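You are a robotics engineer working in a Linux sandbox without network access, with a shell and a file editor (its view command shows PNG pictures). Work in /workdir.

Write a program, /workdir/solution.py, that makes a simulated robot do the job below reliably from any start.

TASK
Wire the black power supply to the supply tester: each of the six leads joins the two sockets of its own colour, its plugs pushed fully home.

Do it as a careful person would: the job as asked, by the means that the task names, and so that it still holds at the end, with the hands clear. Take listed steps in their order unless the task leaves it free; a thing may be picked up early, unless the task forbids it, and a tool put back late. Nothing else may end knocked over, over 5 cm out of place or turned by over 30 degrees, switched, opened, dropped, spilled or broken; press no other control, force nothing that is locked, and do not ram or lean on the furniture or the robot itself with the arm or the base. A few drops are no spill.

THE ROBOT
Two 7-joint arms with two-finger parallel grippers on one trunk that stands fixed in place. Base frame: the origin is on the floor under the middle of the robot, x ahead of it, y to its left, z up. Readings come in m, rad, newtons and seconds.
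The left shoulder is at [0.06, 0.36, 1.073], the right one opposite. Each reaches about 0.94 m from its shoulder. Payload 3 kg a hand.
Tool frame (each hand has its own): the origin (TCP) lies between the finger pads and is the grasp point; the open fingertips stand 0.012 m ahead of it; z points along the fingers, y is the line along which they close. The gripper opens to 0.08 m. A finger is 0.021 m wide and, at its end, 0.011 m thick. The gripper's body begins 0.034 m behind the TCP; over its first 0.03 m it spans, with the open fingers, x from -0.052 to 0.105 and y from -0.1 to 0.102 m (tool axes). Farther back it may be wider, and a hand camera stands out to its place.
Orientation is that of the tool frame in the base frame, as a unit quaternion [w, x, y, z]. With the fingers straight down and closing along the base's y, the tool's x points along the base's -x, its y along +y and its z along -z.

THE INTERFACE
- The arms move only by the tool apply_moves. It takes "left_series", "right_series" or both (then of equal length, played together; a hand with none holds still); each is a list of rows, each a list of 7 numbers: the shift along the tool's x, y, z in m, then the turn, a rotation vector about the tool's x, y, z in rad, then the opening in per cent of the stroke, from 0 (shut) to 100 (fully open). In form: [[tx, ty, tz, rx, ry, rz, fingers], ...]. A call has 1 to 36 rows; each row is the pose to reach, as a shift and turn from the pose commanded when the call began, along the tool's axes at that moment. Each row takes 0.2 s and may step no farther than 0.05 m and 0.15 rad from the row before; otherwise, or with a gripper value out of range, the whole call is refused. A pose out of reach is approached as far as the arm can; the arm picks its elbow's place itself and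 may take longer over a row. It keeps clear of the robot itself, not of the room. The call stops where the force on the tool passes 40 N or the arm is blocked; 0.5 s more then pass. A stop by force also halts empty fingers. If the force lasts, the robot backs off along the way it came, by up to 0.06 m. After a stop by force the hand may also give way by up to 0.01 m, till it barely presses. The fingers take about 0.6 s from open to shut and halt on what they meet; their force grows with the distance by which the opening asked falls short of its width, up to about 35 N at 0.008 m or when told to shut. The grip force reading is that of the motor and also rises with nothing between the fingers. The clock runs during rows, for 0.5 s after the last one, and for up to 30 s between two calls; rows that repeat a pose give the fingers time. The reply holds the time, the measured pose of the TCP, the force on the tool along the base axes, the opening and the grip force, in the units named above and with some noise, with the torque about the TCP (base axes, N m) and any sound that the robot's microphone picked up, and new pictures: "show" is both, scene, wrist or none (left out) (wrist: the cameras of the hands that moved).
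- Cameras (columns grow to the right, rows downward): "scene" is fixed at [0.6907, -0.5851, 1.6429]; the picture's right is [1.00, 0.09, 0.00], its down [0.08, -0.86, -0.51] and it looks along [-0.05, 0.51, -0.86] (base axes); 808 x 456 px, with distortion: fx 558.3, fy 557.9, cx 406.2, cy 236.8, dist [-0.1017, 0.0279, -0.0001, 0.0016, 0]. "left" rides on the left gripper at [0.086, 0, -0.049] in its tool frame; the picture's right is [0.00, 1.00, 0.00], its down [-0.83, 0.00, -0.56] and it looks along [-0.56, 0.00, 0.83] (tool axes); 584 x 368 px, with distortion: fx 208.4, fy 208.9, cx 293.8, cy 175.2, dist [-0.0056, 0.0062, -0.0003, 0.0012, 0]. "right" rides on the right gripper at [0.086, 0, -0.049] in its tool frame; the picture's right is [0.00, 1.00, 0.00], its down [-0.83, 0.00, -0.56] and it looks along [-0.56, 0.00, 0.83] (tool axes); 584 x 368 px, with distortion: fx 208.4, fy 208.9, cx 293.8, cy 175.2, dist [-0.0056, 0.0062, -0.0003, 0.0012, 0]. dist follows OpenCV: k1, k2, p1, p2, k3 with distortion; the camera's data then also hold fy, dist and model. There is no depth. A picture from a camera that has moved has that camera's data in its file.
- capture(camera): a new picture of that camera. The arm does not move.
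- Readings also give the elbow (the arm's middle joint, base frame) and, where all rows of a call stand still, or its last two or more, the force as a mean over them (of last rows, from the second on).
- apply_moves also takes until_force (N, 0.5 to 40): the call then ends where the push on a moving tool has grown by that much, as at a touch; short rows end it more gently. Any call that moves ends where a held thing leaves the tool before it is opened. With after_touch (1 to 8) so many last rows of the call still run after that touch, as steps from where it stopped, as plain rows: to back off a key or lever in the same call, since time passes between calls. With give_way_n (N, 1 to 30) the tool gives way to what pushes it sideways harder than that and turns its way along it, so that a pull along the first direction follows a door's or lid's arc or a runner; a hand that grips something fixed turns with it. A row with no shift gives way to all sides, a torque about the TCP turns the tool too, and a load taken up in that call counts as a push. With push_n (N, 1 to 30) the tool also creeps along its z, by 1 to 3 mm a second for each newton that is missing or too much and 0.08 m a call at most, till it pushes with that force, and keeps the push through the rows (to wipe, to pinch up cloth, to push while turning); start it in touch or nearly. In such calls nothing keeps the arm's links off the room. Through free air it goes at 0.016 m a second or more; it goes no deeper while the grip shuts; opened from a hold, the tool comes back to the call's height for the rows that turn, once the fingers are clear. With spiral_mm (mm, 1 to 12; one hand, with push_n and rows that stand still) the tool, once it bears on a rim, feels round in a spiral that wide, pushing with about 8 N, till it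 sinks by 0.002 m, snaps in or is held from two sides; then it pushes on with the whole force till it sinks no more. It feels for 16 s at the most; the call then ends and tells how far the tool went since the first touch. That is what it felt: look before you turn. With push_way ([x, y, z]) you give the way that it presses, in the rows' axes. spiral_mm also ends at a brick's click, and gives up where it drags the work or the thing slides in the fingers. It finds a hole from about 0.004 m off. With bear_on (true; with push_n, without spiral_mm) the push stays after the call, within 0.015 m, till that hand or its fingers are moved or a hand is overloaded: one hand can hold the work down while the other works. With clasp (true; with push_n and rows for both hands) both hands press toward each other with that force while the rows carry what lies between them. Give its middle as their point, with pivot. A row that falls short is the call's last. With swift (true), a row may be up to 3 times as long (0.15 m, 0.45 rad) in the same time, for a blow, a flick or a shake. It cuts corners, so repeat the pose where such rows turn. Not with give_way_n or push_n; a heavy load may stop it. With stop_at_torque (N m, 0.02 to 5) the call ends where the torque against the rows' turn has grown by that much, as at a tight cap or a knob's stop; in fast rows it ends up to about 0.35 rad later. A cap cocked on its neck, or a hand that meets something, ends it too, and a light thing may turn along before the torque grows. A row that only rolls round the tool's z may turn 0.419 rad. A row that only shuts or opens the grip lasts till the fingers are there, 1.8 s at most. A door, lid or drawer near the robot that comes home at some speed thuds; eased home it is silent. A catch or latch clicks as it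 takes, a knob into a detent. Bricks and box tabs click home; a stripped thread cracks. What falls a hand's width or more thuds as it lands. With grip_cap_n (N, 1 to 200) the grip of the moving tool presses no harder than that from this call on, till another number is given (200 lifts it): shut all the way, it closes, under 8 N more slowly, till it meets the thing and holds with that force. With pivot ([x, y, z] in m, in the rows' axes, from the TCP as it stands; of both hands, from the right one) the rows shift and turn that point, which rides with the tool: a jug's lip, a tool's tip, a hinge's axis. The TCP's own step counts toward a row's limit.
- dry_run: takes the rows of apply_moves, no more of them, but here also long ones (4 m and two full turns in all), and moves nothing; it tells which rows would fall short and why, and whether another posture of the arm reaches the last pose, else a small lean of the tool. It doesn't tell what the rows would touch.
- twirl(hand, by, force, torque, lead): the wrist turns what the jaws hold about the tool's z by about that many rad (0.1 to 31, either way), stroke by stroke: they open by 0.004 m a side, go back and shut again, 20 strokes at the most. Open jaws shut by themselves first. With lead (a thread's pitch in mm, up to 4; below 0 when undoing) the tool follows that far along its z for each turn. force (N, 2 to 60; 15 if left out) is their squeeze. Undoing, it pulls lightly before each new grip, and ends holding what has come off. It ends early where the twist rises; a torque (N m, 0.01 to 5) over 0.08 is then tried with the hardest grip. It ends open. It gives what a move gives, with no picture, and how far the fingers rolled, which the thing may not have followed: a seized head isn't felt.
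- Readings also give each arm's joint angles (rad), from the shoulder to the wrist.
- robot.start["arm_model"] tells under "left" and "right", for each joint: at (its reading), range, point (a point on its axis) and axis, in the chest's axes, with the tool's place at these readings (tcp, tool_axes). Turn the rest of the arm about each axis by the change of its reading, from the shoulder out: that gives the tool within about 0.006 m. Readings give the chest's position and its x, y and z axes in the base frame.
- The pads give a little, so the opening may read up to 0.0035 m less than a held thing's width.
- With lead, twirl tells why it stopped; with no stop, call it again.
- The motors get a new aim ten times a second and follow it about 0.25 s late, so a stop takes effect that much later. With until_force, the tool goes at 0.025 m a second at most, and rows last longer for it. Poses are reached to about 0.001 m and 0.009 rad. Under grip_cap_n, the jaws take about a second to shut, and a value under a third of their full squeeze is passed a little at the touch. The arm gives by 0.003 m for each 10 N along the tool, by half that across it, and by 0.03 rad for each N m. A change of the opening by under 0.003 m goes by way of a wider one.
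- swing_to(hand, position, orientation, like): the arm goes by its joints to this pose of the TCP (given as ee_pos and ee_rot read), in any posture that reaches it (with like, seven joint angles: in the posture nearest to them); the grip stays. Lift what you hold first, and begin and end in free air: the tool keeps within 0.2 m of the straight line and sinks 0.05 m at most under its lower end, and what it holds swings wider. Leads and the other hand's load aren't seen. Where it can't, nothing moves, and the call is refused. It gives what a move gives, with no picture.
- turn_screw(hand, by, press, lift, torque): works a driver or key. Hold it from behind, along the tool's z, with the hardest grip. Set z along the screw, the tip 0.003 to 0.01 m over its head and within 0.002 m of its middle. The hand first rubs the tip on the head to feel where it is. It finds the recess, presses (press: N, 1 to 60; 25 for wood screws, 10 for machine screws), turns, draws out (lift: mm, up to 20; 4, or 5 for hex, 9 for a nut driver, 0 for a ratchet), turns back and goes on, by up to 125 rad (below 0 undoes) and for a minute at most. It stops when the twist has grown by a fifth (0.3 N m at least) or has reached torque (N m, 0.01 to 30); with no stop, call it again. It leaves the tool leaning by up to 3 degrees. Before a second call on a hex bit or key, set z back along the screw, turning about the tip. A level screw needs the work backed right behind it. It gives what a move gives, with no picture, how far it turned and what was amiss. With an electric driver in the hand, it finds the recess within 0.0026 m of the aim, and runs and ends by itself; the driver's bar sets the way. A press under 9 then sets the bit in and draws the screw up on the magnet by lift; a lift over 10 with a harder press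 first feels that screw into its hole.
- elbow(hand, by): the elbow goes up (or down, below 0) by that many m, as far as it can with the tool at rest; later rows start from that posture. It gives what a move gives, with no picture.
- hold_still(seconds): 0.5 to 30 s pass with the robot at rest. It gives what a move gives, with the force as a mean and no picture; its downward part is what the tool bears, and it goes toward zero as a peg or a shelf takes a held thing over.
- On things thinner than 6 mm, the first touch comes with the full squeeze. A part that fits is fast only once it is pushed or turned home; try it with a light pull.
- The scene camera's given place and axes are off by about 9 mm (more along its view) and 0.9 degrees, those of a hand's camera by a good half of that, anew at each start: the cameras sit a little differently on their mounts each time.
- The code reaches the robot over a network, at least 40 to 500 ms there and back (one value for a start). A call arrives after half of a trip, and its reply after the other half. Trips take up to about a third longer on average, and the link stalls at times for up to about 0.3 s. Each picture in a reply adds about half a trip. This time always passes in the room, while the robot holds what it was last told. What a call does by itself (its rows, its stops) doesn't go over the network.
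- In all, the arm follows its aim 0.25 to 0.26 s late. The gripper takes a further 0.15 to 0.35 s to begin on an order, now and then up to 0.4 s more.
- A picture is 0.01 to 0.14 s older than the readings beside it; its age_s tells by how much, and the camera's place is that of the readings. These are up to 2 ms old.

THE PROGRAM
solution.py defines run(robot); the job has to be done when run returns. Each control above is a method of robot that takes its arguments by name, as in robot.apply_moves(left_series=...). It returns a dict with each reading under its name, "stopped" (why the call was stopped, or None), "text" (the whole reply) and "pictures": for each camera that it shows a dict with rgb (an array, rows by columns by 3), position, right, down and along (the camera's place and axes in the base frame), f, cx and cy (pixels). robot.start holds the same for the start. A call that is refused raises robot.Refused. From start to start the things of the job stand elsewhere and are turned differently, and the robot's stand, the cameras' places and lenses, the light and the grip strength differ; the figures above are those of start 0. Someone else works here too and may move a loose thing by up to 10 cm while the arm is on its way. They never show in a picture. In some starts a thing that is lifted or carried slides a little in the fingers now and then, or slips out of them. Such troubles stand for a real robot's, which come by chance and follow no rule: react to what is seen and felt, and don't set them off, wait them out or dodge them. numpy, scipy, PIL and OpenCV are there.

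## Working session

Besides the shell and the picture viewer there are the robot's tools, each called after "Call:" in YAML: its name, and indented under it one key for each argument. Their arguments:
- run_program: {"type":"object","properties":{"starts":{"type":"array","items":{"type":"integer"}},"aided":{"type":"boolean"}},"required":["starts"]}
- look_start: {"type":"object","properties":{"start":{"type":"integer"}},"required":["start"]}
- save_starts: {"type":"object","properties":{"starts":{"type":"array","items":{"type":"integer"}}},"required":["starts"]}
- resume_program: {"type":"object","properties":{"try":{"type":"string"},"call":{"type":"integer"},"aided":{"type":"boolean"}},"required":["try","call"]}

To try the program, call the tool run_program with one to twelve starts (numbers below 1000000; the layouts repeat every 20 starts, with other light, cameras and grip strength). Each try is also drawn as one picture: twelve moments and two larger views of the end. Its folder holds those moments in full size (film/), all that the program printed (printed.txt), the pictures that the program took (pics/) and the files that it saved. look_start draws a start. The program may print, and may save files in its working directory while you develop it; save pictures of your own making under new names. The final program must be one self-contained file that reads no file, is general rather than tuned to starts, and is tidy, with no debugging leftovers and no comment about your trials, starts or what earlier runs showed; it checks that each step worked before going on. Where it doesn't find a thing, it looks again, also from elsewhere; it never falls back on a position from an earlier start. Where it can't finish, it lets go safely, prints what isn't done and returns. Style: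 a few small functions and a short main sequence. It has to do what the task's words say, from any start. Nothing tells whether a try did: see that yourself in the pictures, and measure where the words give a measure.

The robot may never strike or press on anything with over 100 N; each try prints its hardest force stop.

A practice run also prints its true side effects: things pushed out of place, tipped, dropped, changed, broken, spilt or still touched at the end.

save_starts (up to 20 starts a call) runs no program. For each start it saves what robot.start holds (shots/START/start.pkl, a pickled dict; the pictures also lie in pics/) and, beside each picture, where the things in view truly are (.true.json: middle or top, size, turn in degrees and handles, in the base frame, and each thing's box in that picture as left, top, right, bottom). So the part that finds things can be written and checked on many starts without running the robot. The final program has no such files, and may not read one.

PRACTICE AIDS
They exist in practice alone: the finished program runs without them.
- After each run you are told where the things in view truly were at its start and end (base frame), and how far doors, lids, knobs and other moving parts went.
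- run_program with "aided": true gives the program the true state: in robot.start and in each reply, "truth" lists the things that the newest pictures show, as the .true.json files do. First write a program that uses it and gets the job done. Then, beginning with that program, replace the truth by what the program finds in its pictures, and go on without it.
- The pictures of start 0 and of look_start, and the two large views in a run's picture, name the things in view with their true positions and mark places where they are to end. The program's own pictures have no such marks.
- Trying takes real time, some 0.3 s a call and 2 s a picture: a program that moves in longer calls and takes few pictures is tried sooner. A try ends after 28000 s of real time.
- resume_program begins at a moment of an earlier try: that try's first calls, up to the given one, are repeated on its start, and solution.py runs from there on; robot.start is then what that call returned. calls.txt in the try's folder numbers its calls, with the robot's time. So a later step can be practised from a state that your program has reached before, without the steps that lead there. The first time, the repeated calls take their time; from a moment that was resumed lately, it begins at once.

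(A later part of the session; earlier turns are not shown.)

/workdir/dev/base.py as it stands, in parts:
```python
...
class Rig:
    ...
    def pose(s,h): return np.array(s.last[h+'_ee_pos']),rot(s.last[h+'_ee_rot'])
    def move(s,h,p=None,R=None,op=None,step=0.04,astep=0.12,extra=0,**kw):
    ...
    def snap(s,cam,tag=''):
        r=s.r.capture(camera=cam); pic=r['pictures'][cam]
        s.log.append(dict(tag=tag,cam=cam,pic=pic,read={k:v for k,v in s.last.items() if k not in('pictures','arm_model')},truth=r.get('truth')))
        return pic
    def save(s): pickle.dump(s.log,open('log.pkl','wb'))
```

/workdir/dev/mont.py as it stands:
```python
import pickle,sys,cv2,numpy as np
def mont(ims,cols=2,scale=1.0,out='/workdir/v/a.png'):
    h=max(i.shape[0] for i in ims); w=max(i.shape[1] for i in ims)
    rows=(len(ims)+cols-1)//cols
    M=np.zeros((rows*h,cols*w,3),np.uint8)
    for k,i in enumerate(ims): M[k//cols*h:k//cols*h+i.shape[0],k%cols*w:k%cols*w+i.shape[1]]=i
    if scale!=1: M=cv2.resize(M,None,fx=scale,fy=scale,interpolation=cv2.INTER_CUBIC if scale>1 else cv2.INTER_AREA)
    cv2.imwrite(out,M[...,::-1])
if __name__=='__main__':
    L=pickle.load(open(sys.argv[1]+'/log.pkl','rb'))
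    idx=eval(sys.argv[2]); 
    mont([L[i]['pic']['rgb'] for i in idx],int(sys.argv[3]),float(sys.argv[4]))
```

Call:
run_program:
  starts: [0]
  aided: true

```text
start 0: the program ran to its end; ended at 90 s after 58 calls; force stops 0; side effects: none; picture: runs/003_start0/film.png
truly, at the start (base frame, m): white lead middle [0.411, 0.011, 0.744]; white plug middle [0.492, 0.112, 0.747], turned -54.0 degrees; white plug middle [0.533, 0.056, 0.747], turned -54.0 degrees; red lead middle [0.492, -0.114, 0.745]; red plug middle [0.549, -0.003, 0.747], turned -36.0 degrees; red plug middle [0.57, -0.021, 0.748], turned -29.0 degrees; blue lead middle [0.533, -0.125, 0.745]; blue plug middle [0.636, -0.053, 0.747], turned -64.0 degrees; blue plug middle [0.648, -0.089, 0.747], turned -61.0 degrees; purple lead middle [0.671, -0.201, 0.743]; purple plug middle [0.725, -0.088, 0.747], turned -36.0 degrees; purple plug middle [0.763, -0.116, 0.747], turned -36.0 degrees; yellow lead middle [0.739, -0.285, 0.743]; yellow plug middle [0.789, -0.171, 0.747], turned -34.0 degrees; yellow plug middle [0.826, -0.195, 0.747], turned -34.0 degrees; green lead middle [0.817, -0.351, 0.743]
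truly, at the end (base frame, m): white lead middle [0.547, -0.028, 0.761]; white plug middle [0.563, 0.123, 0.767], turned -43.0 degrees; white plug middle [0.695, -0.007, 0.776], turned -44.0 degrees; red lead middle [0.493, -0.114, 0.744]; red plug middle [0.55, -0.003, 0.747], turned -34.0 degrees; red plug middle [0.57, -0.021, 0.748], turned -29.0 degrees; blue lead middle [0.533, -0.125, 0.745]; blue plug middle [0.636, -0.053, 0.747], turned -64.0 degrees; blue plug middle [0.648, -0.089, 0.747], turned -61.0 degrees; purple lead middle [0.671, -0.201, 0.743]; purple plug middle [0.725, -0.088, 0.747], turned -36.0 degrees; purple plug middle [0.763, -0.116, 0.747], turned -36.0 degrees; yellow lead middle [0.739, -0.285, 0.743]; yellow plug middle [0.789, -0.171, 0.747], turned -34.0 degrees; yellow plug middle [0.826, -0.195, 0.747], turned -34.0 degrees; green lead middle [0.817, -0.351, 0.743]
6 [0.03, 0.03, 0.05]
move left [0.5559 0.1158 0.773 ] err mm [-3.5 -3.5  1.6] rot 0.007 F [-8.7, -4.6, 2.6] w 0.0438 stop None q [ 0.5  0.6  0.1  2.1 -1.1  0.6 -0.8] t 67.8
  k -3 depth -7.9 Fn -9.3 [0.03, 0.01, 0.15]
move left [0.5565 0.1165 0.773 ] err mm [-3.8 -4.   1.6] rot 0.007 F [-10.0, -4.5, 1.9] w 0.0438 stop None q [ 0.5  0.6  0.1  2.1 -1.1  0.6 -0.8] t 69.4
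  k -2 depth -7.5 Fn -10.2 [0.03, 0.05, 0.12]
move left [0.5572 0.1172 0.773 ] err mm [-3.  -4.   1.6] rot 0.006 F [-8.7, -3.5, 3.3] w 0.0438 stop None q [ 0.5  0.6  0.1  2.1 -1.1  0.6 -0.8] t 71.0
  k -1 depth -6.0 Fn -8.5 [0.0, 0.05, 0.12]
move left [0.5579 0.118  0.773 ] err mm [-3.7 -4.7  1.6] rot 0.007 F [-9.9, -4.4, 4.4] w 0.0438 stop None q [ 0.5  0.6  0.1  2.1 -1.1  0.6 -0.8] t 72.7
  k 0 depth -5.9 Fn -10.0 [0.01, 0.01, 0.07]
move left [0.5586 0.1187 0.773 ] err mm [-3.  -3.3  1.3] rot 0.005 F [-7.4, -4.7, 2.3] w 0.0438 stop None q [ 0.4  0.6  0.1  2.1 -1.1  0.6 -0.8] t 74.2
  k 1 depth -3.4 Fn -8.5 [0.02, 0.01, 0.02]
move left [0.5593 0.1194 0.773 ] err mm [-3.2 -3.2  1.6] rot 0.007 F [-7.3, -5.4, 2.3] w 0.0438 stop None q [ 0.4  0.6  0.1  2.1 -1.1  0.6 -0.8] t 75.8
  k 2 depth -2.5 Fn -8.9 [-0.01, -0.01, 0.06]
move left [0.56   0.1201 0.773 ] err mm [-3.  -3.3  1.4] rot 0.005 F [-7.2, -4.7, 3.2] w 0.0438 stop None q [ 0.4  0.6  0.1  2.1 -1.1  0.6 -0.8] t 77.3
  k 3 depth -1.5 Fn -8.4 [0.05, 0.0, 0.08]
move left [0.5607 0.1208 0.773 ] err mm [-1.7 -2.   1.5] rot 0.007 F [-5.9, -3.0, 4.0] w 0.0438 stop None q [ 0.4  0.6  0.1  2.1 -1.1  0.6 -0.8] t 78.9
  k 4 depth 1.4 Fn -6.2 [0.02, -0.02, 0.07]
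move left [0.5614 0.1216 0.773 ] err mm [-1.5 -1.8  1.6] rot 0.006 F [-4.9, -3.1, 3.5] w 0.0438 stop None q [ 0.4  0.6  0.1  2.1 -1.1  0.6 -0.8] t 80.5
  k 5 depth 2.7 Fn -5.6 [0.02, -0.02, 0.01]
move left [0.5621 0.1223 0.773 ] err mm [-2.2 -2.5  1.6] rot 0.006 F [-4.3, -2.6, 2.0] w 0.0438 stop None q [ 0.4  0.6  0.1  2.1 -1.1  0.6 -0.8] t 82.0
  k 6 depth 2.7 Fn -4.8 [0.01, -0.03, 0.07]
depth 2.7034404883662164 [1.97872247 1.84883571 1.6       ]
move left [0.5621 0.1223 0.773 ] err mm [-2.2 -2.6  1.6] rot 0.007 F [-0.7, 0.6, 0.0] w 0.0551 stop None q [ 0.4  0.6  0.1  2.1 -1.1  0.6 -0.8] t 85.4
move left [0.5476 0.1071 0.803 ] err mm [ 0.8  0.2 -1.5] rot 0.007 F [0.3, -0.2, -0.5] w 0.0551 stop None q [ 0.4  0.5  0.1  2.2 -1.1  0.7 -0.9] t 87.1
move left [0.5165 0.0745 0.873 ] err mm [ 1.2  0.1 -0.3] rot 0.007 F [1.1, 0.8, 0.0] w 0.0551 stop None q [ 0.5  0.3  0.2  2.2 -0.9  0.8 -1. ] t 89.3
```

```bash
cd /workdir; d=$(ls -d runs/*|tail -1); cut -c1-230 $d/printed.txt | sed 's/ q \[[^]]*\]//; s/move left //; s/stop None//'; python3 dev/mont.py $d "[0,1,3,4,6,7,8,17,16]" 3 0.8
```

```text
move right [ 0.45 -0.45  1.1 ] err mm [-1.6 -2.3  1. ] rot 0.005 F [0.4, 0.1, 0.0] w 0.0802  t 1.4
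[0.48 0.1  0.95] err mm [ 0.2 -0.1 -1. ] rot 0.004 F [0.0, 0.3, 0.9] w 0.08  t 6.6
[0.5298 0.0536 0.8355] err mm [-0.8  1.2  2.9] rot 0.005 F [-0.2, -0.5, 0.8] w 0.0588  t 8.4
[0.5298 0.0536 0.7755] err mm [-1.3  1.2  2.2] rot 0.004 F [0.0, -0.1, 0.2] w 0.0588  t 10.4
[0.5298 0.0536 0.7555] err mm [-1.2  1.3  1.8] rot 0.004 F [0.4, 0.8, 0.2] w 0.0588  t 12.3
[0.5298 0.0536 0.7555] err mm [-1.3  1.3  2. ] rot 0.004 F [0.2, 0.1, -0.8] w 0.0438  t 14.6
[0.5298 0.0536 0.8155] err mm [-0.3 -0.   2.2] rot 0.005 F [0.6, 0.0, -1.1] w 0.0438  t 16.8
[ 0.6598 -0.0436  0.803 ] err mm [ 1.5 -0.1  1.2] rot 0.004 F [-0.2, 0.7, -0.3] w 0.0438  t 19.9
[ 0.6854 -0.0168  0.783 ] err mm [-0.3 -0.8  0.3] rot 0.007 F [-0.8, -0.9, 0.5] w 0.0438  t 23.0
   >> ["stopped in row 3 (left hand): the force on the tool changed by as much as was asked; the commanded pose now lies on the row's line, as far along as the tool got"]
[ 0.6971 -0.0045  0.783 ] err mm [-10.3 -12.9   0.2] rot 0.002 F [-0.1, 0.4, -0.6] w 0.0438 stop stopped in row 3 (left hand): the force on the tool changed by as much as was asked; the commanded pose now lies on the row
   >> ['the left tool went since the first touch: [0.0052, 0.0074, 0.003]', 'heard: snap', 'stopped in row 3 (left hand): it sank and bears again, or is held from two sides; the commanded pose is now the measured one']
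[ 0.6868 -0.0174  0.7832] err mm [5.3 8.  2.8] rot 0.019 F [-1.5, -0.2, -0.1] w 0.0438 stop stopped in row 3 (left hand): it sank and bears again, or is held from two sides; the commanded pose is now the measured one q [
depth -3.0172318549296424 [-2.22127753 -2.05116429  3.        ]
[ 0.6921 -0.0094  0.786 ] err mm [0. 0. 0.] rot 0.000 F [0.0, 0.2, 0.2] w 0.055  t 34.7
[ 0.684  -0.0182  0.813 ] err mm [-0.1  1.3 -0.5] rot 0.000 F [1.4, 0.8, -1.2] w 0.055  t 36.1
[ 0.6529 -0.0508  0.883 ] err mm [ 0.9  1.7 -1. ] rot 0.002 F [-0.1, 0.4, -0.3] w 0.055  t 38.2
[{'name': 'white plug', 'centre': [0.541, 0.057, 0.748], 'size': [0.045, 0.015, 0.043], 'yaw': -13.0, 'tilt': 87, 'foot_top_z': [0.74, 0.757]}, {'name': 'white plug', 'centre': [0.695, -0.007, 0.776], 'size': [0.045, 0.015, 0.043]
[0.5401 0.0531 0.8355] err mm [ 1.  -1.2 -2.3] rot 0.007 F [0.1, -0.3, -0.5] w 0.059  t 40.9
[0.5401 0.0531 0.7755] err mm [ 1.6 -0.5 -1. ] rot 0.006 F [0.4, 0.8, 0.0] w 0.059  t 42.9
[0.5401 0.0531 0.7555] err mm [1.2 0.2 0.2] rot 0.006 F [-0.5, 0.3, 0.6] w 0.059  t 44.6
[0.5401 0.0531 0.7555] err mm [1.  0.3 0.2] rot 0.006 F [-0.2, 0.3, 0.2] w 0.0438  t 46.6
[0.5401 0.0531 0.8155] err mm [ 0.3 -1.   0.8] rot 0.008 F [0.1, -0.1, -0.9] w 0.0438  t 48.8
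[0.5234 0.0817 0.793 ] err mm [ 0.8 -0.5  0.1] rot 0.008 F [-0.1, 0.6, -0.5] w 0.0438  t 51.5
[0.549  0.1085 0.773 ] err mm [ 0.  -0.9  0.6] rot 0.007 F [0.4, -0.1, 0.1] w 0.0438  t 54.5
[0.551  0.1107 0.773 ] err mm [-0.3 -1.5  1.5] rot 0.007 F [-2.3, -1.7, 2.6] w 0.0438  t 56.8
  k -10 depth -11.3 Fn -2.8 [0.03, -0.04, -0.01]
[0.5517 0.1114 0.773 ] err mm [-0.8 -1.7  1.5] rot 0.007 F [-4.9, -1.8, 2.0] w 0.0438  t 58.4
  k -9 depth -10.8 Fn -4.7 [0.05, -0.02, 0.01]
[0.5524 0.1122 0.773 ] err mm [-1.2 -1.9  1.6] rot 0.006 F [-7.5, -1.6, 3.7] w 0.0438  t 60.0
  k -8 depth -10.2 Fn -6.3 [0.02, 0.03, 0.07]
[0.5531 0.1129 0.773 ] err mm [-1.5 -2.1  1.5] rot 0.009 F [-9.0, -0.8, 6.8] w 0.0438  t 61.6
  k -7 depth -9.5 Fn -6.8 [0.11, -0.03, 0.16]
[0.5538 0.1136 0.773 ] err mm [-1.8 -1.8  1.4] rot 0.004 F [-5.5, -4.4, 2.4] w 0.0438  t 63.1
  k -6 depth -8.5 Fn -7.0 [0.01, 0.01, 0.08]
[0.5545 0.1143 0.773 ] err mm [-2.4 -2.4  1.4] rot 0.004 F [-5.7, -3.8, 2.2] w 0.0438  t 64.7
  k -5 depth -8.4 Fn -6.7 [0.02, 0.02, 0.11]
[0.5552 0.1151 0.773 ] err mm [-2.9 -3.   1.4] rot 0.005 F [-6.9, -3.9, 2.8] w 0.0438  t 66.2
  k -4 depth -8.1 Fn -7.6 [0.03, 0.03, 0.05]
[0.5559 0.1158 0.773 ] err mm [-3.5 -3.5  1.6] rot 0.007 F [-8.7, -4.6, 2.6] w 0.0438  t 67.8
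  k -3 depth -7.9 Fn -9.3 [0.03, 0.01, 0.15]
[0.5565 0.1165 0.773 ] err mm [-3.8 -4.   1.6] rot 0.007 F [-10.0, -4.5, 1.9] w 0.0438  t 69.4
  k -2 depth -7.5 Fn -10.2 [0.03, 0.05, 0.12]
[0.5572 0.1172 0.773 ] err mm [-3.  -4.   1.6] rot 0.006 F [-8.7, -3.5, 3.3] w 0.0438  t 71.0
  k -1 depth -6.0 Fn -8.5 [0.0, 0.05, 0.12]
[0.5579 0.118  0.773 ] err mm [-3.7 -4.7  1.6] rot 0.007 F [-9.9, -4.4, 4.4] w 0.0438  t 72.7
  k 0 depth -5.9 Fn -10.0 [0.01, 0.01, 0.07]
[0.5586 0.1187 0.773 ] err mm [-3.  -3.3  1.3] rot 0.005 F [-7.4, -4.7, 2.3] w 0.0438  t 74.2
  k 1 depth -3.4 Fn -8.5 [0.02, 0.01, 0.02]
[0.5593 0.1194 0.773 ] err mm [-3.2 -3.2  1.6] rot 0.007 F [-7.3, -5.4, 2.3] w 0.0438  t 75.8
  k 2 depth -2.5 Fn -8.9 [-0.01, -0.01, 0.06]
[0.56   0.1201 0.773 ] err mm [-3.  -3.3  1.4] rot 0.005 F [-7.2, -4.7, 3.2] w 0.0438  t 77.3
  k 3 depth -1.5 Fn -8.4 [0.05, 0.0, 0.08]
[0.5607 0.1208 0.773 ] err mm [-1.7 -2.   1.5] rot 0.007 F [-5.9, -3.0, 4.0] w 0.0438  t 78.9
  k 4 depth 1.4 Fn -6.2 [0.02, -0.02, 0.07]
[0.5614 0.1216 0.773 ] err mm [-1.5 -1.8  1.6] rot 0.006 F [-4.9, -3.1, 3.5] w 0.0438  t 80.5
  k 5 depth 2.7 Fn -5.6 [0.02, -0.02, 0.01]
[0.5621 0.1223 0.773 ] err mm [-2.2 -2.5  1.6] rot 0.006 F [-4.3, -2.6, 2.0] w 0.0438  t 82.0
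  k 6 depth 2.7 Fn -4.8 [0.01, -0.03, 0.07]
depth 2.7034404883662164 [1.97872247 1.84883571 1.6       ]
[0.5621 0.1223 0.773 ] err mm [-2.2 -2.6  1.6] rot 0.007 F [-0.7, 0.6, 0.0] w 0.0551  t 85.4
[0.5476 0.1071 0.803 ] err mm [ 0.8  0.2 -1.5] rot 0.007 F [0.3, -0.2, -0.5] w 0.0551  t 87.1
[0.5165 0.0745 0.873 ] err mm [ 1.2  0.1 -0.3] rot 0.007 F [1.1, 0.8, 0.0] w 0.0551  t 89.3Traceback (most recent call last):
  File "/workdir/dev/mont.py", line 12, in <module>
    mont([L[i]['pic']['rgb'] for i in idx],int(sys.argv[3]),float(sys.argv[4]))
          ~^^^
IndexError: list index out of range
```

View /workdir/v/a.png

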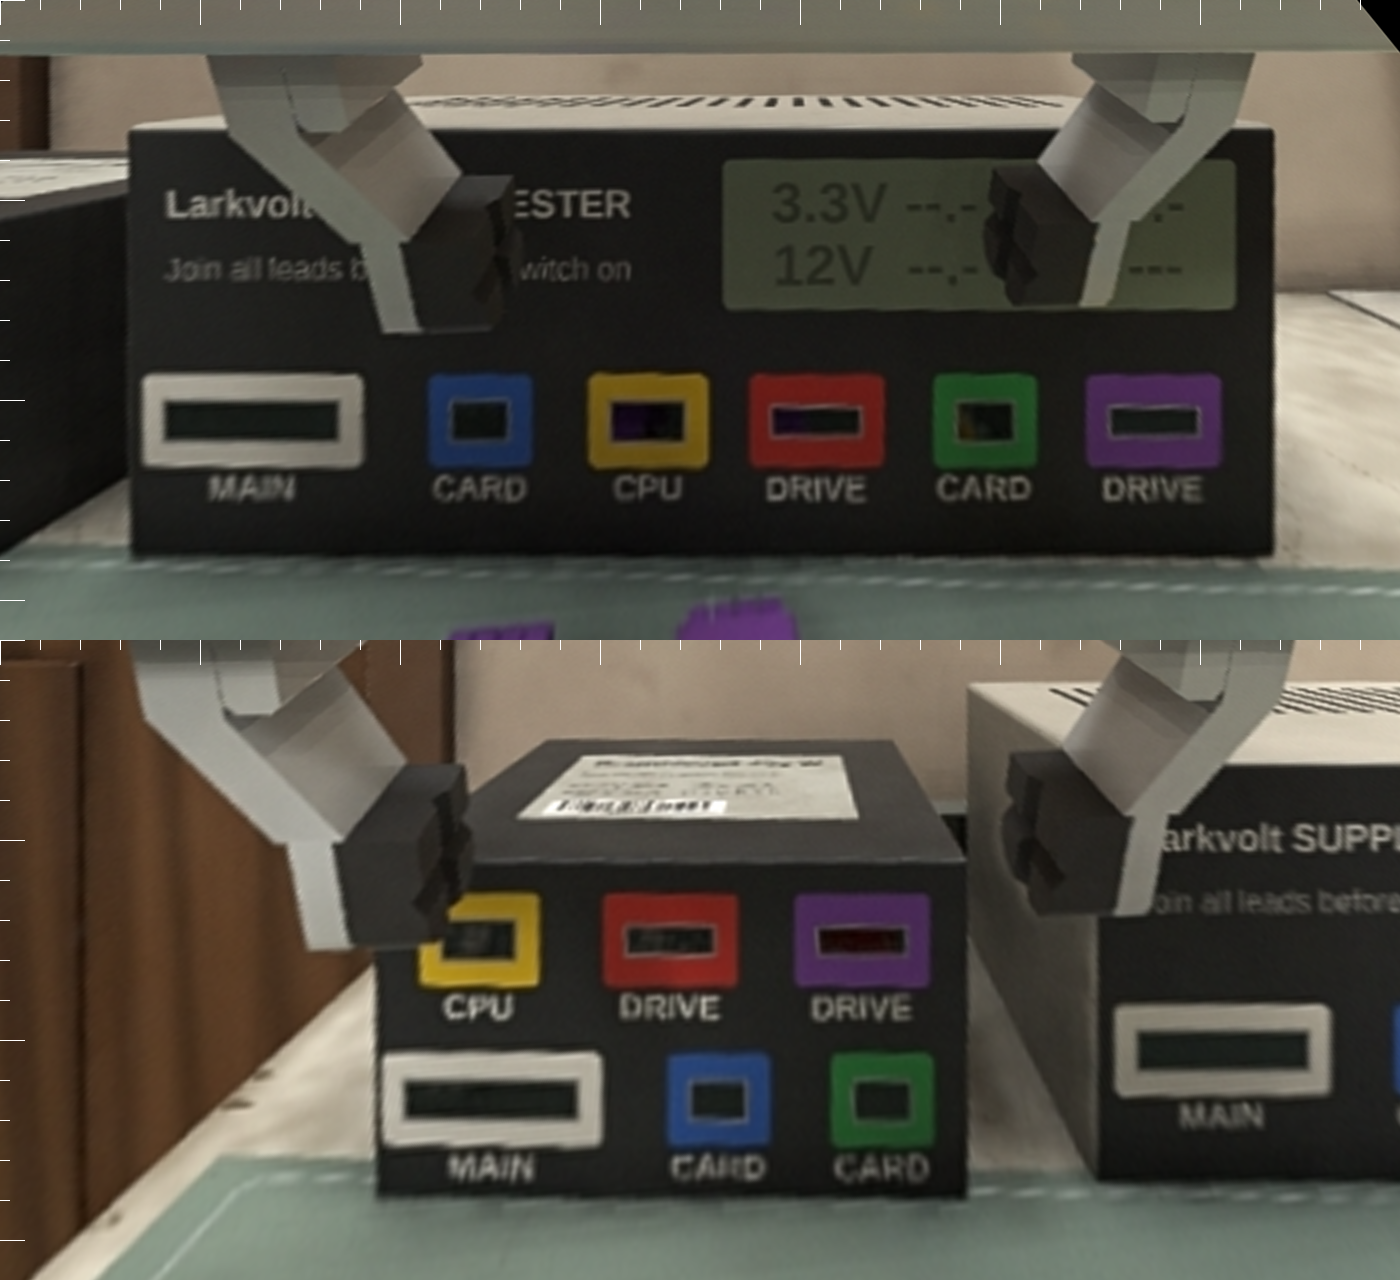

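```bash
cd /workdir; d=$(ls -d runs/*|tail -1); python3 - <<'EOF'
import sys; sys.path.insert(0,'dev')
from mont import *
L=pickle.load(open('runs/003_start0/log.pkl','rb'))
print([(i,l['tag']) for i,l in enumerate(L)])
for l in L:
    print(l['tag'],[(t['centre'],t['yaw'],t['tilt']) for t in l['truth'] if t['name']=='white plug'])
mont([L[i]['pic']['rgb'] for i in [0,1,3,4,6,7,13,14,15]]+[L[i]['pic']['rgb'][60:428,150:734] for i in (8,16)],3,0.9)
EOF
grep -n "heard" runs/003_start0/printed.txt
```

```text
[(0, 'pre'), (1, 'grip'), (2, 'lift'), (3, 'front'), (4, 'near'), (5, 'touch'), (6, 'in'), (7, 'out'), (8, ''), (9, 'pre'), (10, 'grip'), (11, 'lift'), (12, 'front'), (13, 'near'), (14, 'in'), (15, 'out'), (16, '')]
pre [([0.492, 0.112, 0.747], -54.0, 90), ([0.533, 0.056, 0.747], -54.0, 90)]
grip [([0.492, 0.112, 0.747], -54.0, 90), ([0.532, 0.057, 0.748], -54.0, 90)]
lift [([0.493, 0.113, 0.748], -52.0, 90), ([0.533, 0.056, 0.808], -54.0, 90)]
front [([0.541, 0.052, 0.748], -19.0, 89), ([0.664, -0.041, 0.794], -43.0, 90)]
near [([0.542, 0.054, 0.748], -16.0, 88), ([0.688, -0.015, 0.773], -43.0, 90)]
touch [([0.542, 0.054, 0.748], -16.0, 88), ([0.69, -0.014, 0.773], -44.0, 90)]
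in [([0.541, 0.057, 0.748], -13.0, 87), ([0.695, -0.007, 0.776], -44.0, 90)]
out [([0.541, 0.057, 0.748], -13.0, 87), ([0.695, -0.007, 0.776], -44.0, 90)]
 [([0.541, 0.057, 0.748], -13.0, 87), ([0.695, -0.007, 0.776], -44.0, 90)]
pre [([0.541, 0.057, 0.748], -13.0, 87), ([0.695, -0.007, 0.776], -44.0, 90)]
grip [([0.542, 0.057, 0.748], -13.0, 87), ([0.695, -0.007, 0.776], -44.0, 90)]
lift [([0.541, 0.056, 0.809], -13.0, 87), ([0.695, -0.007, 0.776], -44.0, 90)]
front [([0.527, 0.084, 0.785], -43.0, 87), ([0.695, -0.007, 0.776], -44.0, 90)]
near [([0.552, 0.11, 0.766], -43.0, 87), ([0.695, -0.007, 0.776], -44.0, 90)]
in [([0.563, 0.123, 0.767], -44.0, 88), ([0.695, -0.007, 0.776], -44.0, 90)]
out [([0.563, 0.123, 0.767], -43.0, 88), ([0.695, -0.007, 0.776], -44.0, 90)]
 [([0.563, 0.123, 0.767], -43.0, 88), ([0.695, -0.007, 0.776], -44.0, 90)]
12:   >> ['the left tool went since the first touch: [0.0052, 0.0074, 0.003]', 'heard: snap', 'stopped in row 3 (left hand): it sank and bears again, or is held from two sides; the commanded pose is now the measured one']
```

View /workdir/v/a.png

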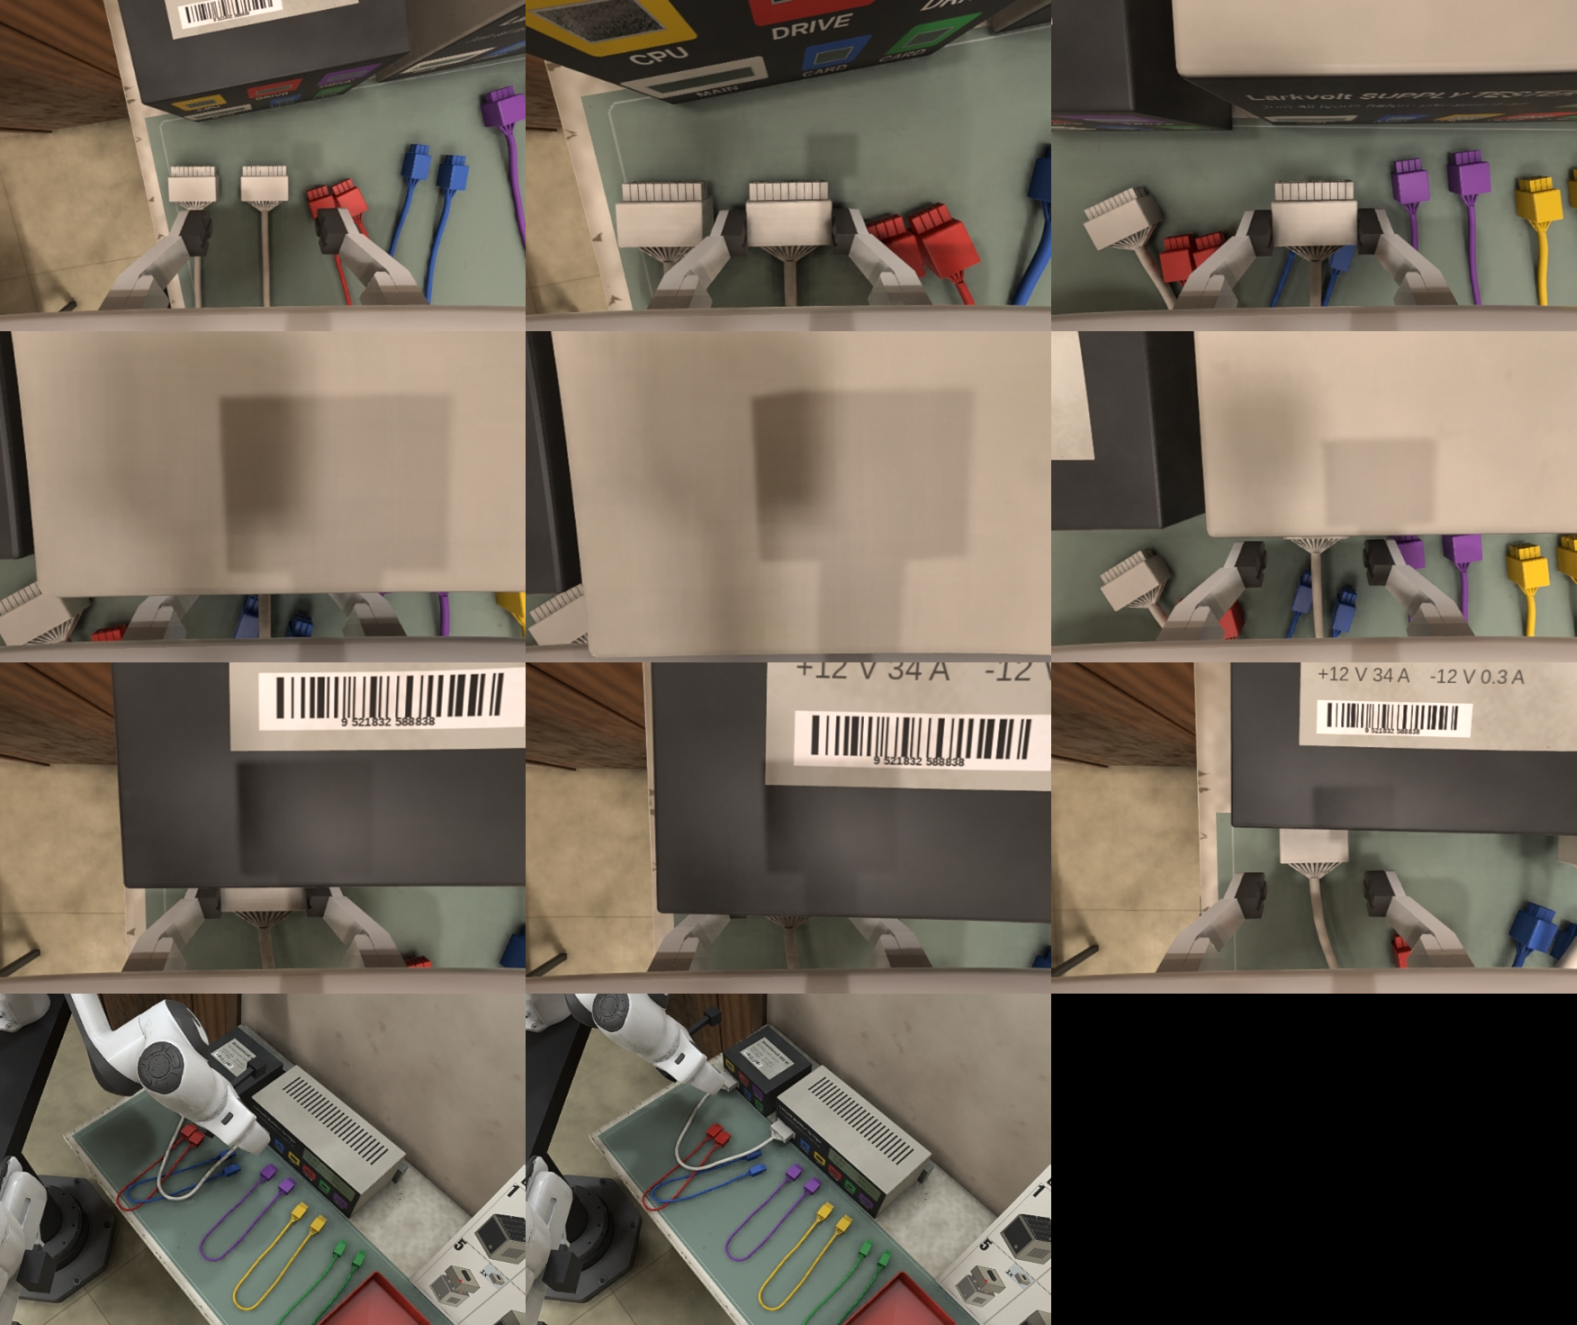

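```bash
cd /workdir; tail -9 runs/003_start0/calls.txt | cut -c1-200; cd dev; cat > e3.py <<'EOF'
def vec(H): return np.array([np.cos(np.radians(H)),np.sin(np.radians(H)),0])
UP=np.array([0,0,1.])
def run(robot):
    g=Rig(robot); h='left'; n=vec(46.4); p0,R=g.pose(h); g.open[h]=0
    print(robot.start.keys())
    for k in range(2,40,2):
        r=g.move(h,p0+k*0.001*n,extra=2)
        print('  k',k,'depth %.1f'%((g.pose(h)[0]-p0)@n*1e3),'Fn %.1f'%(np.array(r[h+'_ft_force'])@n),r[h+'_ft_torque'],[k for k in r if not k.startswith(('left','right','chest'))])
        if np.linalg.norm(r[h+'_ft_force'])>28: break
    g.snap(h); p1=g.pose(h)[0]
    for k in (0,-1,-2,-3,-4):
        r=g.move(h,p1+k*0.001*n,extra=2)
        print('  k',k,'depth %.1f'%((g.pose(h)[0]-p0)@n*1e3),'Fn %.1f'%(np.array(r[h+'_ft_force'])@n))
    g.move(h,op=70,extra=3)
    g.move(h,p1-0.015*n+0.03*UP,step=0.015)
    g.move(h,p1-0.07*n+0.05*UP); g.snap(h)
    g.move(h,p1-0.03*n+0.2*UP); g.snap(h)
    g.save()
EOF
./mk base.py e3.py
```

```text
50 78.9 s apply_moves
51 80.5 s apply_moves
52 82.0 s apply_moves
53 82.5 s capture
54 85.4 s apply_moves
55 87.1 s apply_moves
56 87.6 s capture
57 89.3 s apply_moves
58 89.8 s capture
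```

Call:
resume_program:
  try: "003_start0"
  call: 52
  aided: true

```text
start 0: the program ran to its end; ended at 113 s after 22 calls; force stops 0; side effects: none; picture: runs/004_start0/film.png
truly, at the start (base frame, m): white lead middle [0.411, 0.011, 0.744]; white plug middle [0.492, 0.112, 0.747], turned -54.0 degrees; white plug middle [0.533, 0.056, 0.747], turned -54.0 degrees; red lead middle [0.492, -0.114, 0.745]; red plug middle [0.549, -0.003, 0.747], turned -36.0 degrees; red plug middle [0.57, -0.021, 0.748], turned -29.0 degrees; blue lead middle [0.533, -0.125, 0.745]; blue plug middle [0.636, -0.053, 0.747], turned -64.0 degrees; blue plug middle [0.648, -0.089, 0.747], turned -61.0 degrees; purple lead middle [0.671, -0.201, 0.743]; purple plug middle [0.725, -0.088, 0.747], turned -36.0 degrees; purple plug middle [0.763, -0.116, 0.747], turned -36.0 degrees; yellow lead middle [0.739, -0.285, 0.743]; yellow plug middle [0.789, -0.171, 0.747], turned -34.0 degrees; yellow plug middle [0.826, -0.195, 0.747], turned -34.0 degrees; green lead middle [0.817, -0.351, 0.743]
truly, at the end (base frame, m): white lead middle [0.548, -0.023, 0.76]; white plug middle [0.571, 0.127, 0.766], turned -44.0 degrees; white plug middle [0.695, -0.007, 0.776], turned -44.0 degrees; red lead middle [0.492, -0.114, 0.744]; red plug middle [0.549, -0.002, 0.747], turned -34.0 degrees; red plug middle [0.57, -0.021, 0.748], turned -29.0 degrees; blue lead middle [0.533, -0.125, 0.745]; blue plug middle [0.636, -0.053, 0.747], turned -64.0 degrees; blue plug middle [0.648, -0.089, 0.747], turned -61.0 degrees; purple lead middle [0.671, -0.201, 0.743]; purple plug middle [0.725, -0.088, 0.747], turned -36.0 degrees; purple plug middle [0.763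, -0.116, 0.747], turned -36.0 degrees; yellow lead middle [0.739, -0.285, 0.743]; yellow plug middle [0.789, -0.171, 0.747], turned -34.0 degrees; yellow plug middle [0.826, -0.195, 0.747], turned -34.0 degrees; green lead middle [0.817, -0.351, 0.743]
res']
move left [0.5694 0.1296 0.7745] err mm [-3.5 -6.1  0.1] rot 0.014 F [-12.5, -12.9, 2.0] w 0.0438 stop None q [ 0.4  0.6  0.1  2.1 -1.1  0.6 -0.9] t 91.1
  k 14 depth 7.2 Fn -18.0 [-0.02, 0.08, -0.23] ['stopped', 'text', 'time', 'truth', 'pictures']
move left [0.5707 0.1311 0.7745] err mm [-4.5 -7.6  0.1] rot 0.018 F [-14.6, -16.3, 1.5] w 0.0438 stop None q [ 0.4  0.6  0.1  2.1 -1.1  0.6 -0.9] t 92.7
  k 16 depth 7.4 Fn -21.9 [-0.02, 0.07, -0.23] ['stopped', 'text', 'time', 'truth', 'pictures']
move left [0.5721 0.1325 0.7745] err mm [-5.5 -9.2 -0.1] rot 0.015 F [-16.3, -17.3, 4.3] w 0.0438 stop None q [ 0.4  0.6  0.1  2.1 -1.1  0.6 -0.9] t 94.2
  k 18 depth 7.5 Fn -23.8 [0.03, 0.01, -0.13] ['stopped', 'text', 'time', 'truth', 'pictures']
move left [0.5735 0.134  0.7745] err mm [ -6.5 -10.9  -0.1] rot 0.014 F [-21.2, -20.7, 3.2] w 0.0438 stop None q [ 0.4  0.6  0.1  2.1 -1.1  0.6 -0.9] t 95.8
  k 20 depth 7.6 Fn -29.6 [0.01, 0.05, 0.04] ['stopped', 'text', 'time', 'truth', 'pictures']
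move left [0.567  0.1231 0.7744] err mm [ 0.  -0.2 -0.2] rot 0.008 F [-6.3, -4.6, 2.2] w 0.0438 stop None q [ 0.4  0.6  0.1  2.1 -1.1  0.6 -0.9] t 98.0
  k 0 depth 7.5 Fn -7.7
move left [0.5663 0.1224 0.7744] err mm [ 0.7  0.5 -0.2] rot 0.007 F [-7.0, -3.0, 3.4] w 0.0438 stop None q [ 0.4  0.6  0.1  2.1 -1.1  0.6 -0.9] t 99.6
  k -1 depth 7.5 Fn -7.0
move left [0.5656 0.1217 0.7744] err mm [ 1.4  1.1 -0.2] rot 0.006 F [-6.3, -0.6, 4.2] w 0.0438 stop None q [ 0.4  0.6  0.1  2.1 -1.1  0.6 -0.9] t 101.1
  k -2 depth 7.4 Fn -4.8
move left [0.5649 0.1209 0.7744] err mm [ 2.1  1.9 -0.3] rot 0.006 F [-3.7, -1.0, 3.1] w 0.0438 stop None q [ 0.4  0.6  0.1  2.1 -1.1  0.6 -0.8] t 102.8
  k -3 depth 7.4 Fn -3.3
move left [0.5642 0.1202 0.7744] err mm [ 2.8  2.5 -0.2] rot 0.007 F [-1.6, 0.2, 2.4] w 0.0438 stop None q [ 0.4  0.6  0.1  2.1 -1.1  0.6 -0.8] t 104.4
  k -4 depth 7.4 Fn -1.0
move left [0.5642 0.1202 0.7744] err mm [ 2.9  2.3 -1.1] rot 0.010 F [-0.8, 0.2, 0.0] w 0.0561 stop None q [ 0.4  0.6  0.1  2.1 -1.1  0.6 -0.8] t 106.5
move left [0.5567 0.1122 0.8044] err mm [ 2.5  2.3 -1.2] rot 0.010 F [-0.1, 0.0, -0.2] w 0.0561 stop None q [ 0.4  0.5  0.1  2.2 -1.1  0.6 -0.9] t 108.1
move left [0.5187 0.0724 0.8244] err mm [ 2.   1.7 -4. ] rot 0.011 F [0.8, 0.2, 0.0] w 0.0561 stop None q [ 0.5  0.4  0.2  2.2 -1.   0.7 -0.8] t 109.5
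move left [0.5463 0.1014 0.9744] err mm [-0.2  2.1 -2.9] rot 0.008 F [0.5, -0.3, 0.2] w 0.0561 stop None q [ 0.4  0.1  0.2  2.2 -0.7  0.9 -1.2] t 112.0
```

```bash
cd /workdir; d=$(ls -d runs/*|tail -1); grep -v ^move $d/printed.txt | cut -c1-90 | tail -n +2; sed -n 3p $d/printed.txt | cut -c1-300;  python3 dev/mont.py $d "[0,1,2]" 3 0.8
```

```text
  k 2 depth 0.9 Fn -6.7 [0.09, -0.06, 0.07] ['stopped', 'text', 'time', 'truth', 'pictures
  k 4 depth 2.8 Fn -6.6 [0.07, 0.0, 0.03] ['stopped', 'text', 'time', 'truth', 'pictures']
  k 6 depth 3.2 Fn -10.5 [-0.01, 0.05, 0.04] ['stopped', 'text', 'time', 'truth', 'picture
  k 8 depth 5.3 Fn -10.5 [0.02, 0.01, 0.05] ['stopped', 'text', 'time', 'truth', 'pictures
   >> ['heard: snap']
  k 10 depth 5.9 Fn -13.7 [0.0, 0.03, -0.03] ['stopped', 'text', 'time', 'heard', 'truth',
  k 12 depth 6.1 Fn -15.9 [0.02, 0.04, -0.11] ['stopped', 'text', 'time', 'truth', 'pictur
  k 14 depth 7.2 Fn -18.0 [-0.02, 0.08, -0.23] ['stopped', 'text', 'time', 'truth', 'pictu
  k 16 depth 7.4 Fn -21.9 [-0.02, 0.07, -0.23] ['stopped', 'text', 'time', 'truth', 'pictu
  k 18 depth 7.5 Fn -23.8 [0.03, 0.01, -0.13] ['stopped', 'text', 'time', 'truth', 'pictur
  k 20 depth 7.6 Fn -29.6 [0.01, 0.05, 0.04] ['stopped', 'text', 'time', 'truth', 'picture
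  k 0 depth 7.5 Fn -7.7
  k -1 depth 7.5 Fn -7.0
  k -2 depth 7.4 Fn -4.8
  k -3 depth 7.4 Fn -3.3
  k -4 depth 7.4 Fn -1.0
  k 2 depth 0.9 Fn -6.7 [0.09, -0.06, 0.07] ['stopped', 'text', 'time', 'truth', 'pictures']
```

View /workdir/v/a.png

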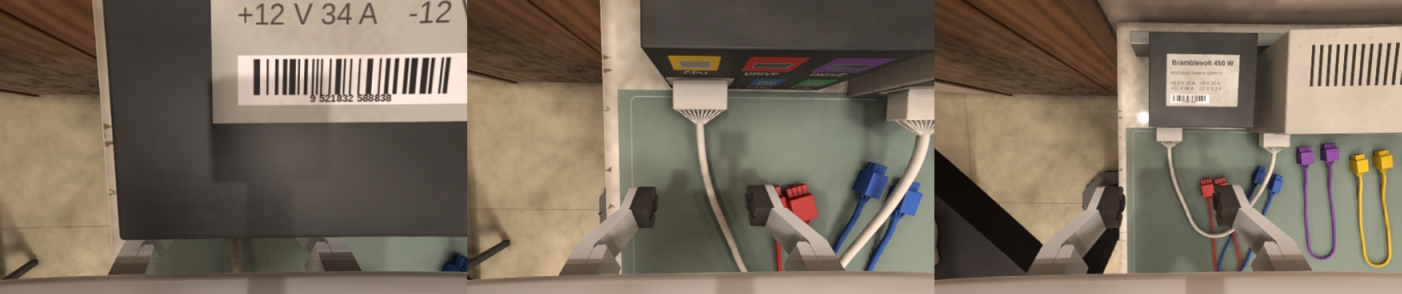

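```bash
cd /workdir; cat > dev/m4.py <<'EOF'
import sys,json,pickle; sys.path.insert(0,'dev')
from mont import *; from cam import *
ims=[]
for i in range(20):
    s=pickle.load(open(f'shots/{i}/start.pkl','rb'))
    for c in ['scene','right','left']:
        T=[t for t in json.load(open(f'shots/{i}/pics/000_{c}.true.json'))['things'] if t['name']=='green lead']
        if T: break
    sh=np.array([0.06,0.36 if i in(13,16) else -0.36])
    if T: print(i,[(c[0],c[1],c[2],round(float(np.linalg.norm(np.array(c[:2])-sh)),2)) for c in T[0]['corners']])
hs={k:[] for k in ['white','red','blue','purple','yellow','mat']}
for i in range(20):
    s=pickle.load(open(f'shots/{i}/start.pkl','rb'))
    for c in ['scene','left','right']:
        pic=s['pictures'][c]; hsv=cv2.cvtColor(pic['rgb'].astype(np.float32)/255,cv2.COLOR_RGB2HSV)
        for col,h in {'red':0,'yellow':48,'green':135,'blue':218,'purple':282}.items():
            m=((np.abs((hsv[...,0]-h+180)%360-180)<25)&(hsv[...,1]>0.45)&(hsv[...,2]>0.25)).astype(np.uint8)
            m=cv2.erode(m,np.ones((3,3)))>0
            if m.sum()>20:
                v=hsv[m]; v[:,0]=(v[:,0]-h+180)%360-180+h; hs.setdefault(col,[]).append(np.median(v,0))
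        m=((np.abs(hsv[...,0]-130)<60)&(hsv[...,1]<0.35)&(hsv[...,2]>0.25)).astype(np.uint8); m=cv2.erode(m,np.ones((7,7)))>0
        if m.sum()>300: hs['mat'].append(np.median(hsv[m],0))
for k,v in hs.items():
    if v: print(k,len(v),np.round(np.percentile(v,[0,10,50,90,100],axis=0).T,2).tolist())
EOF
python3 dev/m4.py
```

```text
0 [(0.771, -0.428, 0.742, 0.71), (0.892, -0.279, 0.747, 0.84), (0.857, -0.261, 0.747, 0.8), (0.752, -0.409, 0.742, 0.69)]
1 [(0.806, -0.394, 0.742, 0.75), (0.925, -0.243, 0.747, 0.87), (0.887, -0.232, 0.747, 0.84), (0.785, -0.378, 0.742, 0.73)]
2 [(0.899, -0.32, 0.747, 0.84), (0.881, -0.291, 0.747, 0.82), (0.726, -0.395, 0.743, 0.67), (0.74, -0.418, 0.742, 0.68)]
3 [(0.616, -0.453, 0.742, 0.56), (0.743, -0.316, 0.747, 0.68), (0.713, -0.29, 0.747, 0.66), (0.596, -0.435, 0.742, 0.54)]
4 [(0.711, -0.49, 0.742, 0.66), (0.829, -0.339, 0.747, 0.77), (0.791, -0.33, 0.747, 0.73), (0.689, -0.475, 0.742, 0.64)]
5 [(0.643, -0.543, 0.742, 0.61), (0.761, -0.398, 0.747, 0.7), (0.73, -0.374, 0.747, 0.67), (0.621, -0.527, 0.742, 0.59)]
6 [(0.753, -0.423, 0.742, 0.7), (0.874, -0.281, 0.747, 0.82), (0.843, -0.256, 0.747, 0.79), (0.732, -0.406, 0.742, 0.67)]
7 [(0.679, -0.456, 0.742, 0.63), (0.81, -0.322, 0.747, 0.75), (0.781, -0.295, 0.747, 0.72), (0.659, -0.437, 0.742, 0.6)]
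8 [(0.69, -0.56, 0.742, 0.66), (0.764, -0.388, 0.747, 0.7), (0.726, -0.375, 0.747, 0.67), (0.664, -0.551, 0.742, 0.63)]
9 [(0.801, -0.325, 0.747, 0.74), (0.785, -0.289, 0.747, 0.73), (0.616, -0.368, 0.742, 0.56), (0.627, -0.393, 0.742, 0.57)]
10 [(0.708, -0.449, 0.742, 0.65), (0.824, -0.303, 0.747, 0.77), (0.792, -0.279, 0.747, 0.74), (0.687, -0.433, 0.742, 0.63)]
11 [(0.826, -0.392, 0.747, 0.77), (0.812, -0.355, 0.747, 0.75), (0.639, -0.426, 0.742, 0.58), (0.648, -0.452, 0.742, 0.6)]
12 [(0.762, -0.487, 0.742, 0.71), (0.836, -0.315, 0.747, 0.78), (0.798, -0.303, 0.747, 0.74), (0.736, -0.478, 0.742, 0.69)]
13 [(0.849, 0.187, 0.742, 0.81), (0.838, 0.378, 0.747, 0.78), (0.803, 0.358, 0.747, 0.74), (0.818, 0.187, 0.742, 0.78)]
14 [(0.77, -0.503, 0.742, 0.72), (0.892, -0.361, 0.747, 0.83), (0.858, -0.34, 0.747, 0.8), (0.746, -0.483, 0.742, 0.7)]
15 [(0.773, -0.432, 0.742, 0.72), (0.889, -0.285, 0.747, 0.83), (0.854, -0.266, 0.747, 0.8), (0.749, -0.413, 0.742, 0.69)]
16 [(0.919, 0.295, 0.747, 0.86), (0.881, 0.307, 0.747, 0.82), (0.829, 0.128, 0.742, 0.8), (0.855, 0.119, 0.742, 0.83)]
17 [(0.764, -0.402, 0.747, 0.71), (0.739, -0.344, 0.748, 0.68), (0.574, -0.434, 0.745, 0.52), (0.585, -0.458, 0.748, 0.53)]
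18 [(0.885, -0.344, 0.747, 0.83), (0.85, -0.325, 0.747, 0.79), (0.717, -0.433, 0.742, 0.66), (0.733, -0.454, 0.742, 0.68)]
19 [(0.831, -0.466, 0.806, 0.78), (0.914, -0.323, 0.747, 0.85), (0.876, -0.311, 0.748, 0.82), (0.794, -0.44, 0.794, 0.74)]
red 60 [[3.24, 3.83, 4.97, 5.91, 23.33], [0.49, 0.62, 0.69, 0.73, 0.77], [0.31, 0.44, 0.52, 0.62, 0.71]]
blue 60 [[217.61, 219.03, 220.0, 221.91, 222.65], [0.48, 0.55, 0.65, 0.68, 0.72], [0.37, 0.45, 0.55, 0.66, 0.75]]
purple 56 [[264.8, 269.66, 275.45, 282.14, 290.89], [0.48, 0.5, 0.53, 0.56, 0.57], [0.39, 0.46, 0.57, 0.68, 0.9]]
yellow 59 [[24.64, 27.4, 46.12, 49.46, 52.74], [0.48, 0.55, 0.7, 0.77, 0.78], [0.26, 0.27, 0.6, 0.78, 0.9]]
mat 60 [[75.79, 107.25, 138.23, 158.6, 168.75], [0.06, 0.11, 0.13, 0.15, 0.18], [0.36, 0.41, 0.48, 0.57, 0.68]]
green 50 [[120.0, 127.29, 129.99, 133.47, 136.27], [0.49, 0.52, 0.56, 0.58, 0.6], [0.36, 0.44, 0.52, 0.61, 0.65]]
```

```bash
cd /workdir; cat > dev/m5.py <<'EOF'
import sys,json,pickle; sys.path.insert(0,'dev')
from mont import *; from cam import *
L=pickle.load(open('runs/003_start0/log.pkl','rb'))
P=[L[0]['pic'],L[3]['pic']]+[pickle.load(open(f'shots/{i}/start.pkl','rb'))['pictures']['left'] for i in (4,10,14,17)]
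ims=[]
for p in P:
    im=cv2.GaussianBlur(p['rgb'].astype(np.float32),(0,0),0.7)+1
    hsv=cv2.cvtColor(im/256,cv2.COLOR_RGB2HSV)
    m=(np.abs(hsv[...,0]-125)<55)&(hsv[...,1]<0.3)&(hsv[...,1]>0.05)&(hsv[...,2]>0.2)
    mat=np.median(im[m],0); print(mat,m.mean())
    q=im/mat
    r=q[...,0]/q[...,1]; b=q[...,2]/q[...,1]
    v=np.stack([(r-0.9)/0.45,q[...,1]/2.2,(b-0.8)/0.45],-1)
    ims+= [p['rgb'],np.repeat((np.clip(v[...,:1],0,1)*255).astype(np.uint8),3,2),np.repeat((np.clip(v[...,1:2],0,1)*255).astype(np.uint8),3,2)]
mont(ims,3,0.75)
EOF
python3 dev/m5.py
```

```text
[129.67494 134.69322 117.13251] 0.17690961882072662
[104.669205 108.346725  94.1472  ] 0.18788155151876118
[ 96.352554 110.4563    99.37985 ] 0.18041803156640857
[125.52044 145.1966  134.97023] 0.18475003722453842
[152.80118 174.40497 156.925  ] 0.187769877903514
[118.3253  132.60878 122.89592] 0.29989949374627756
```

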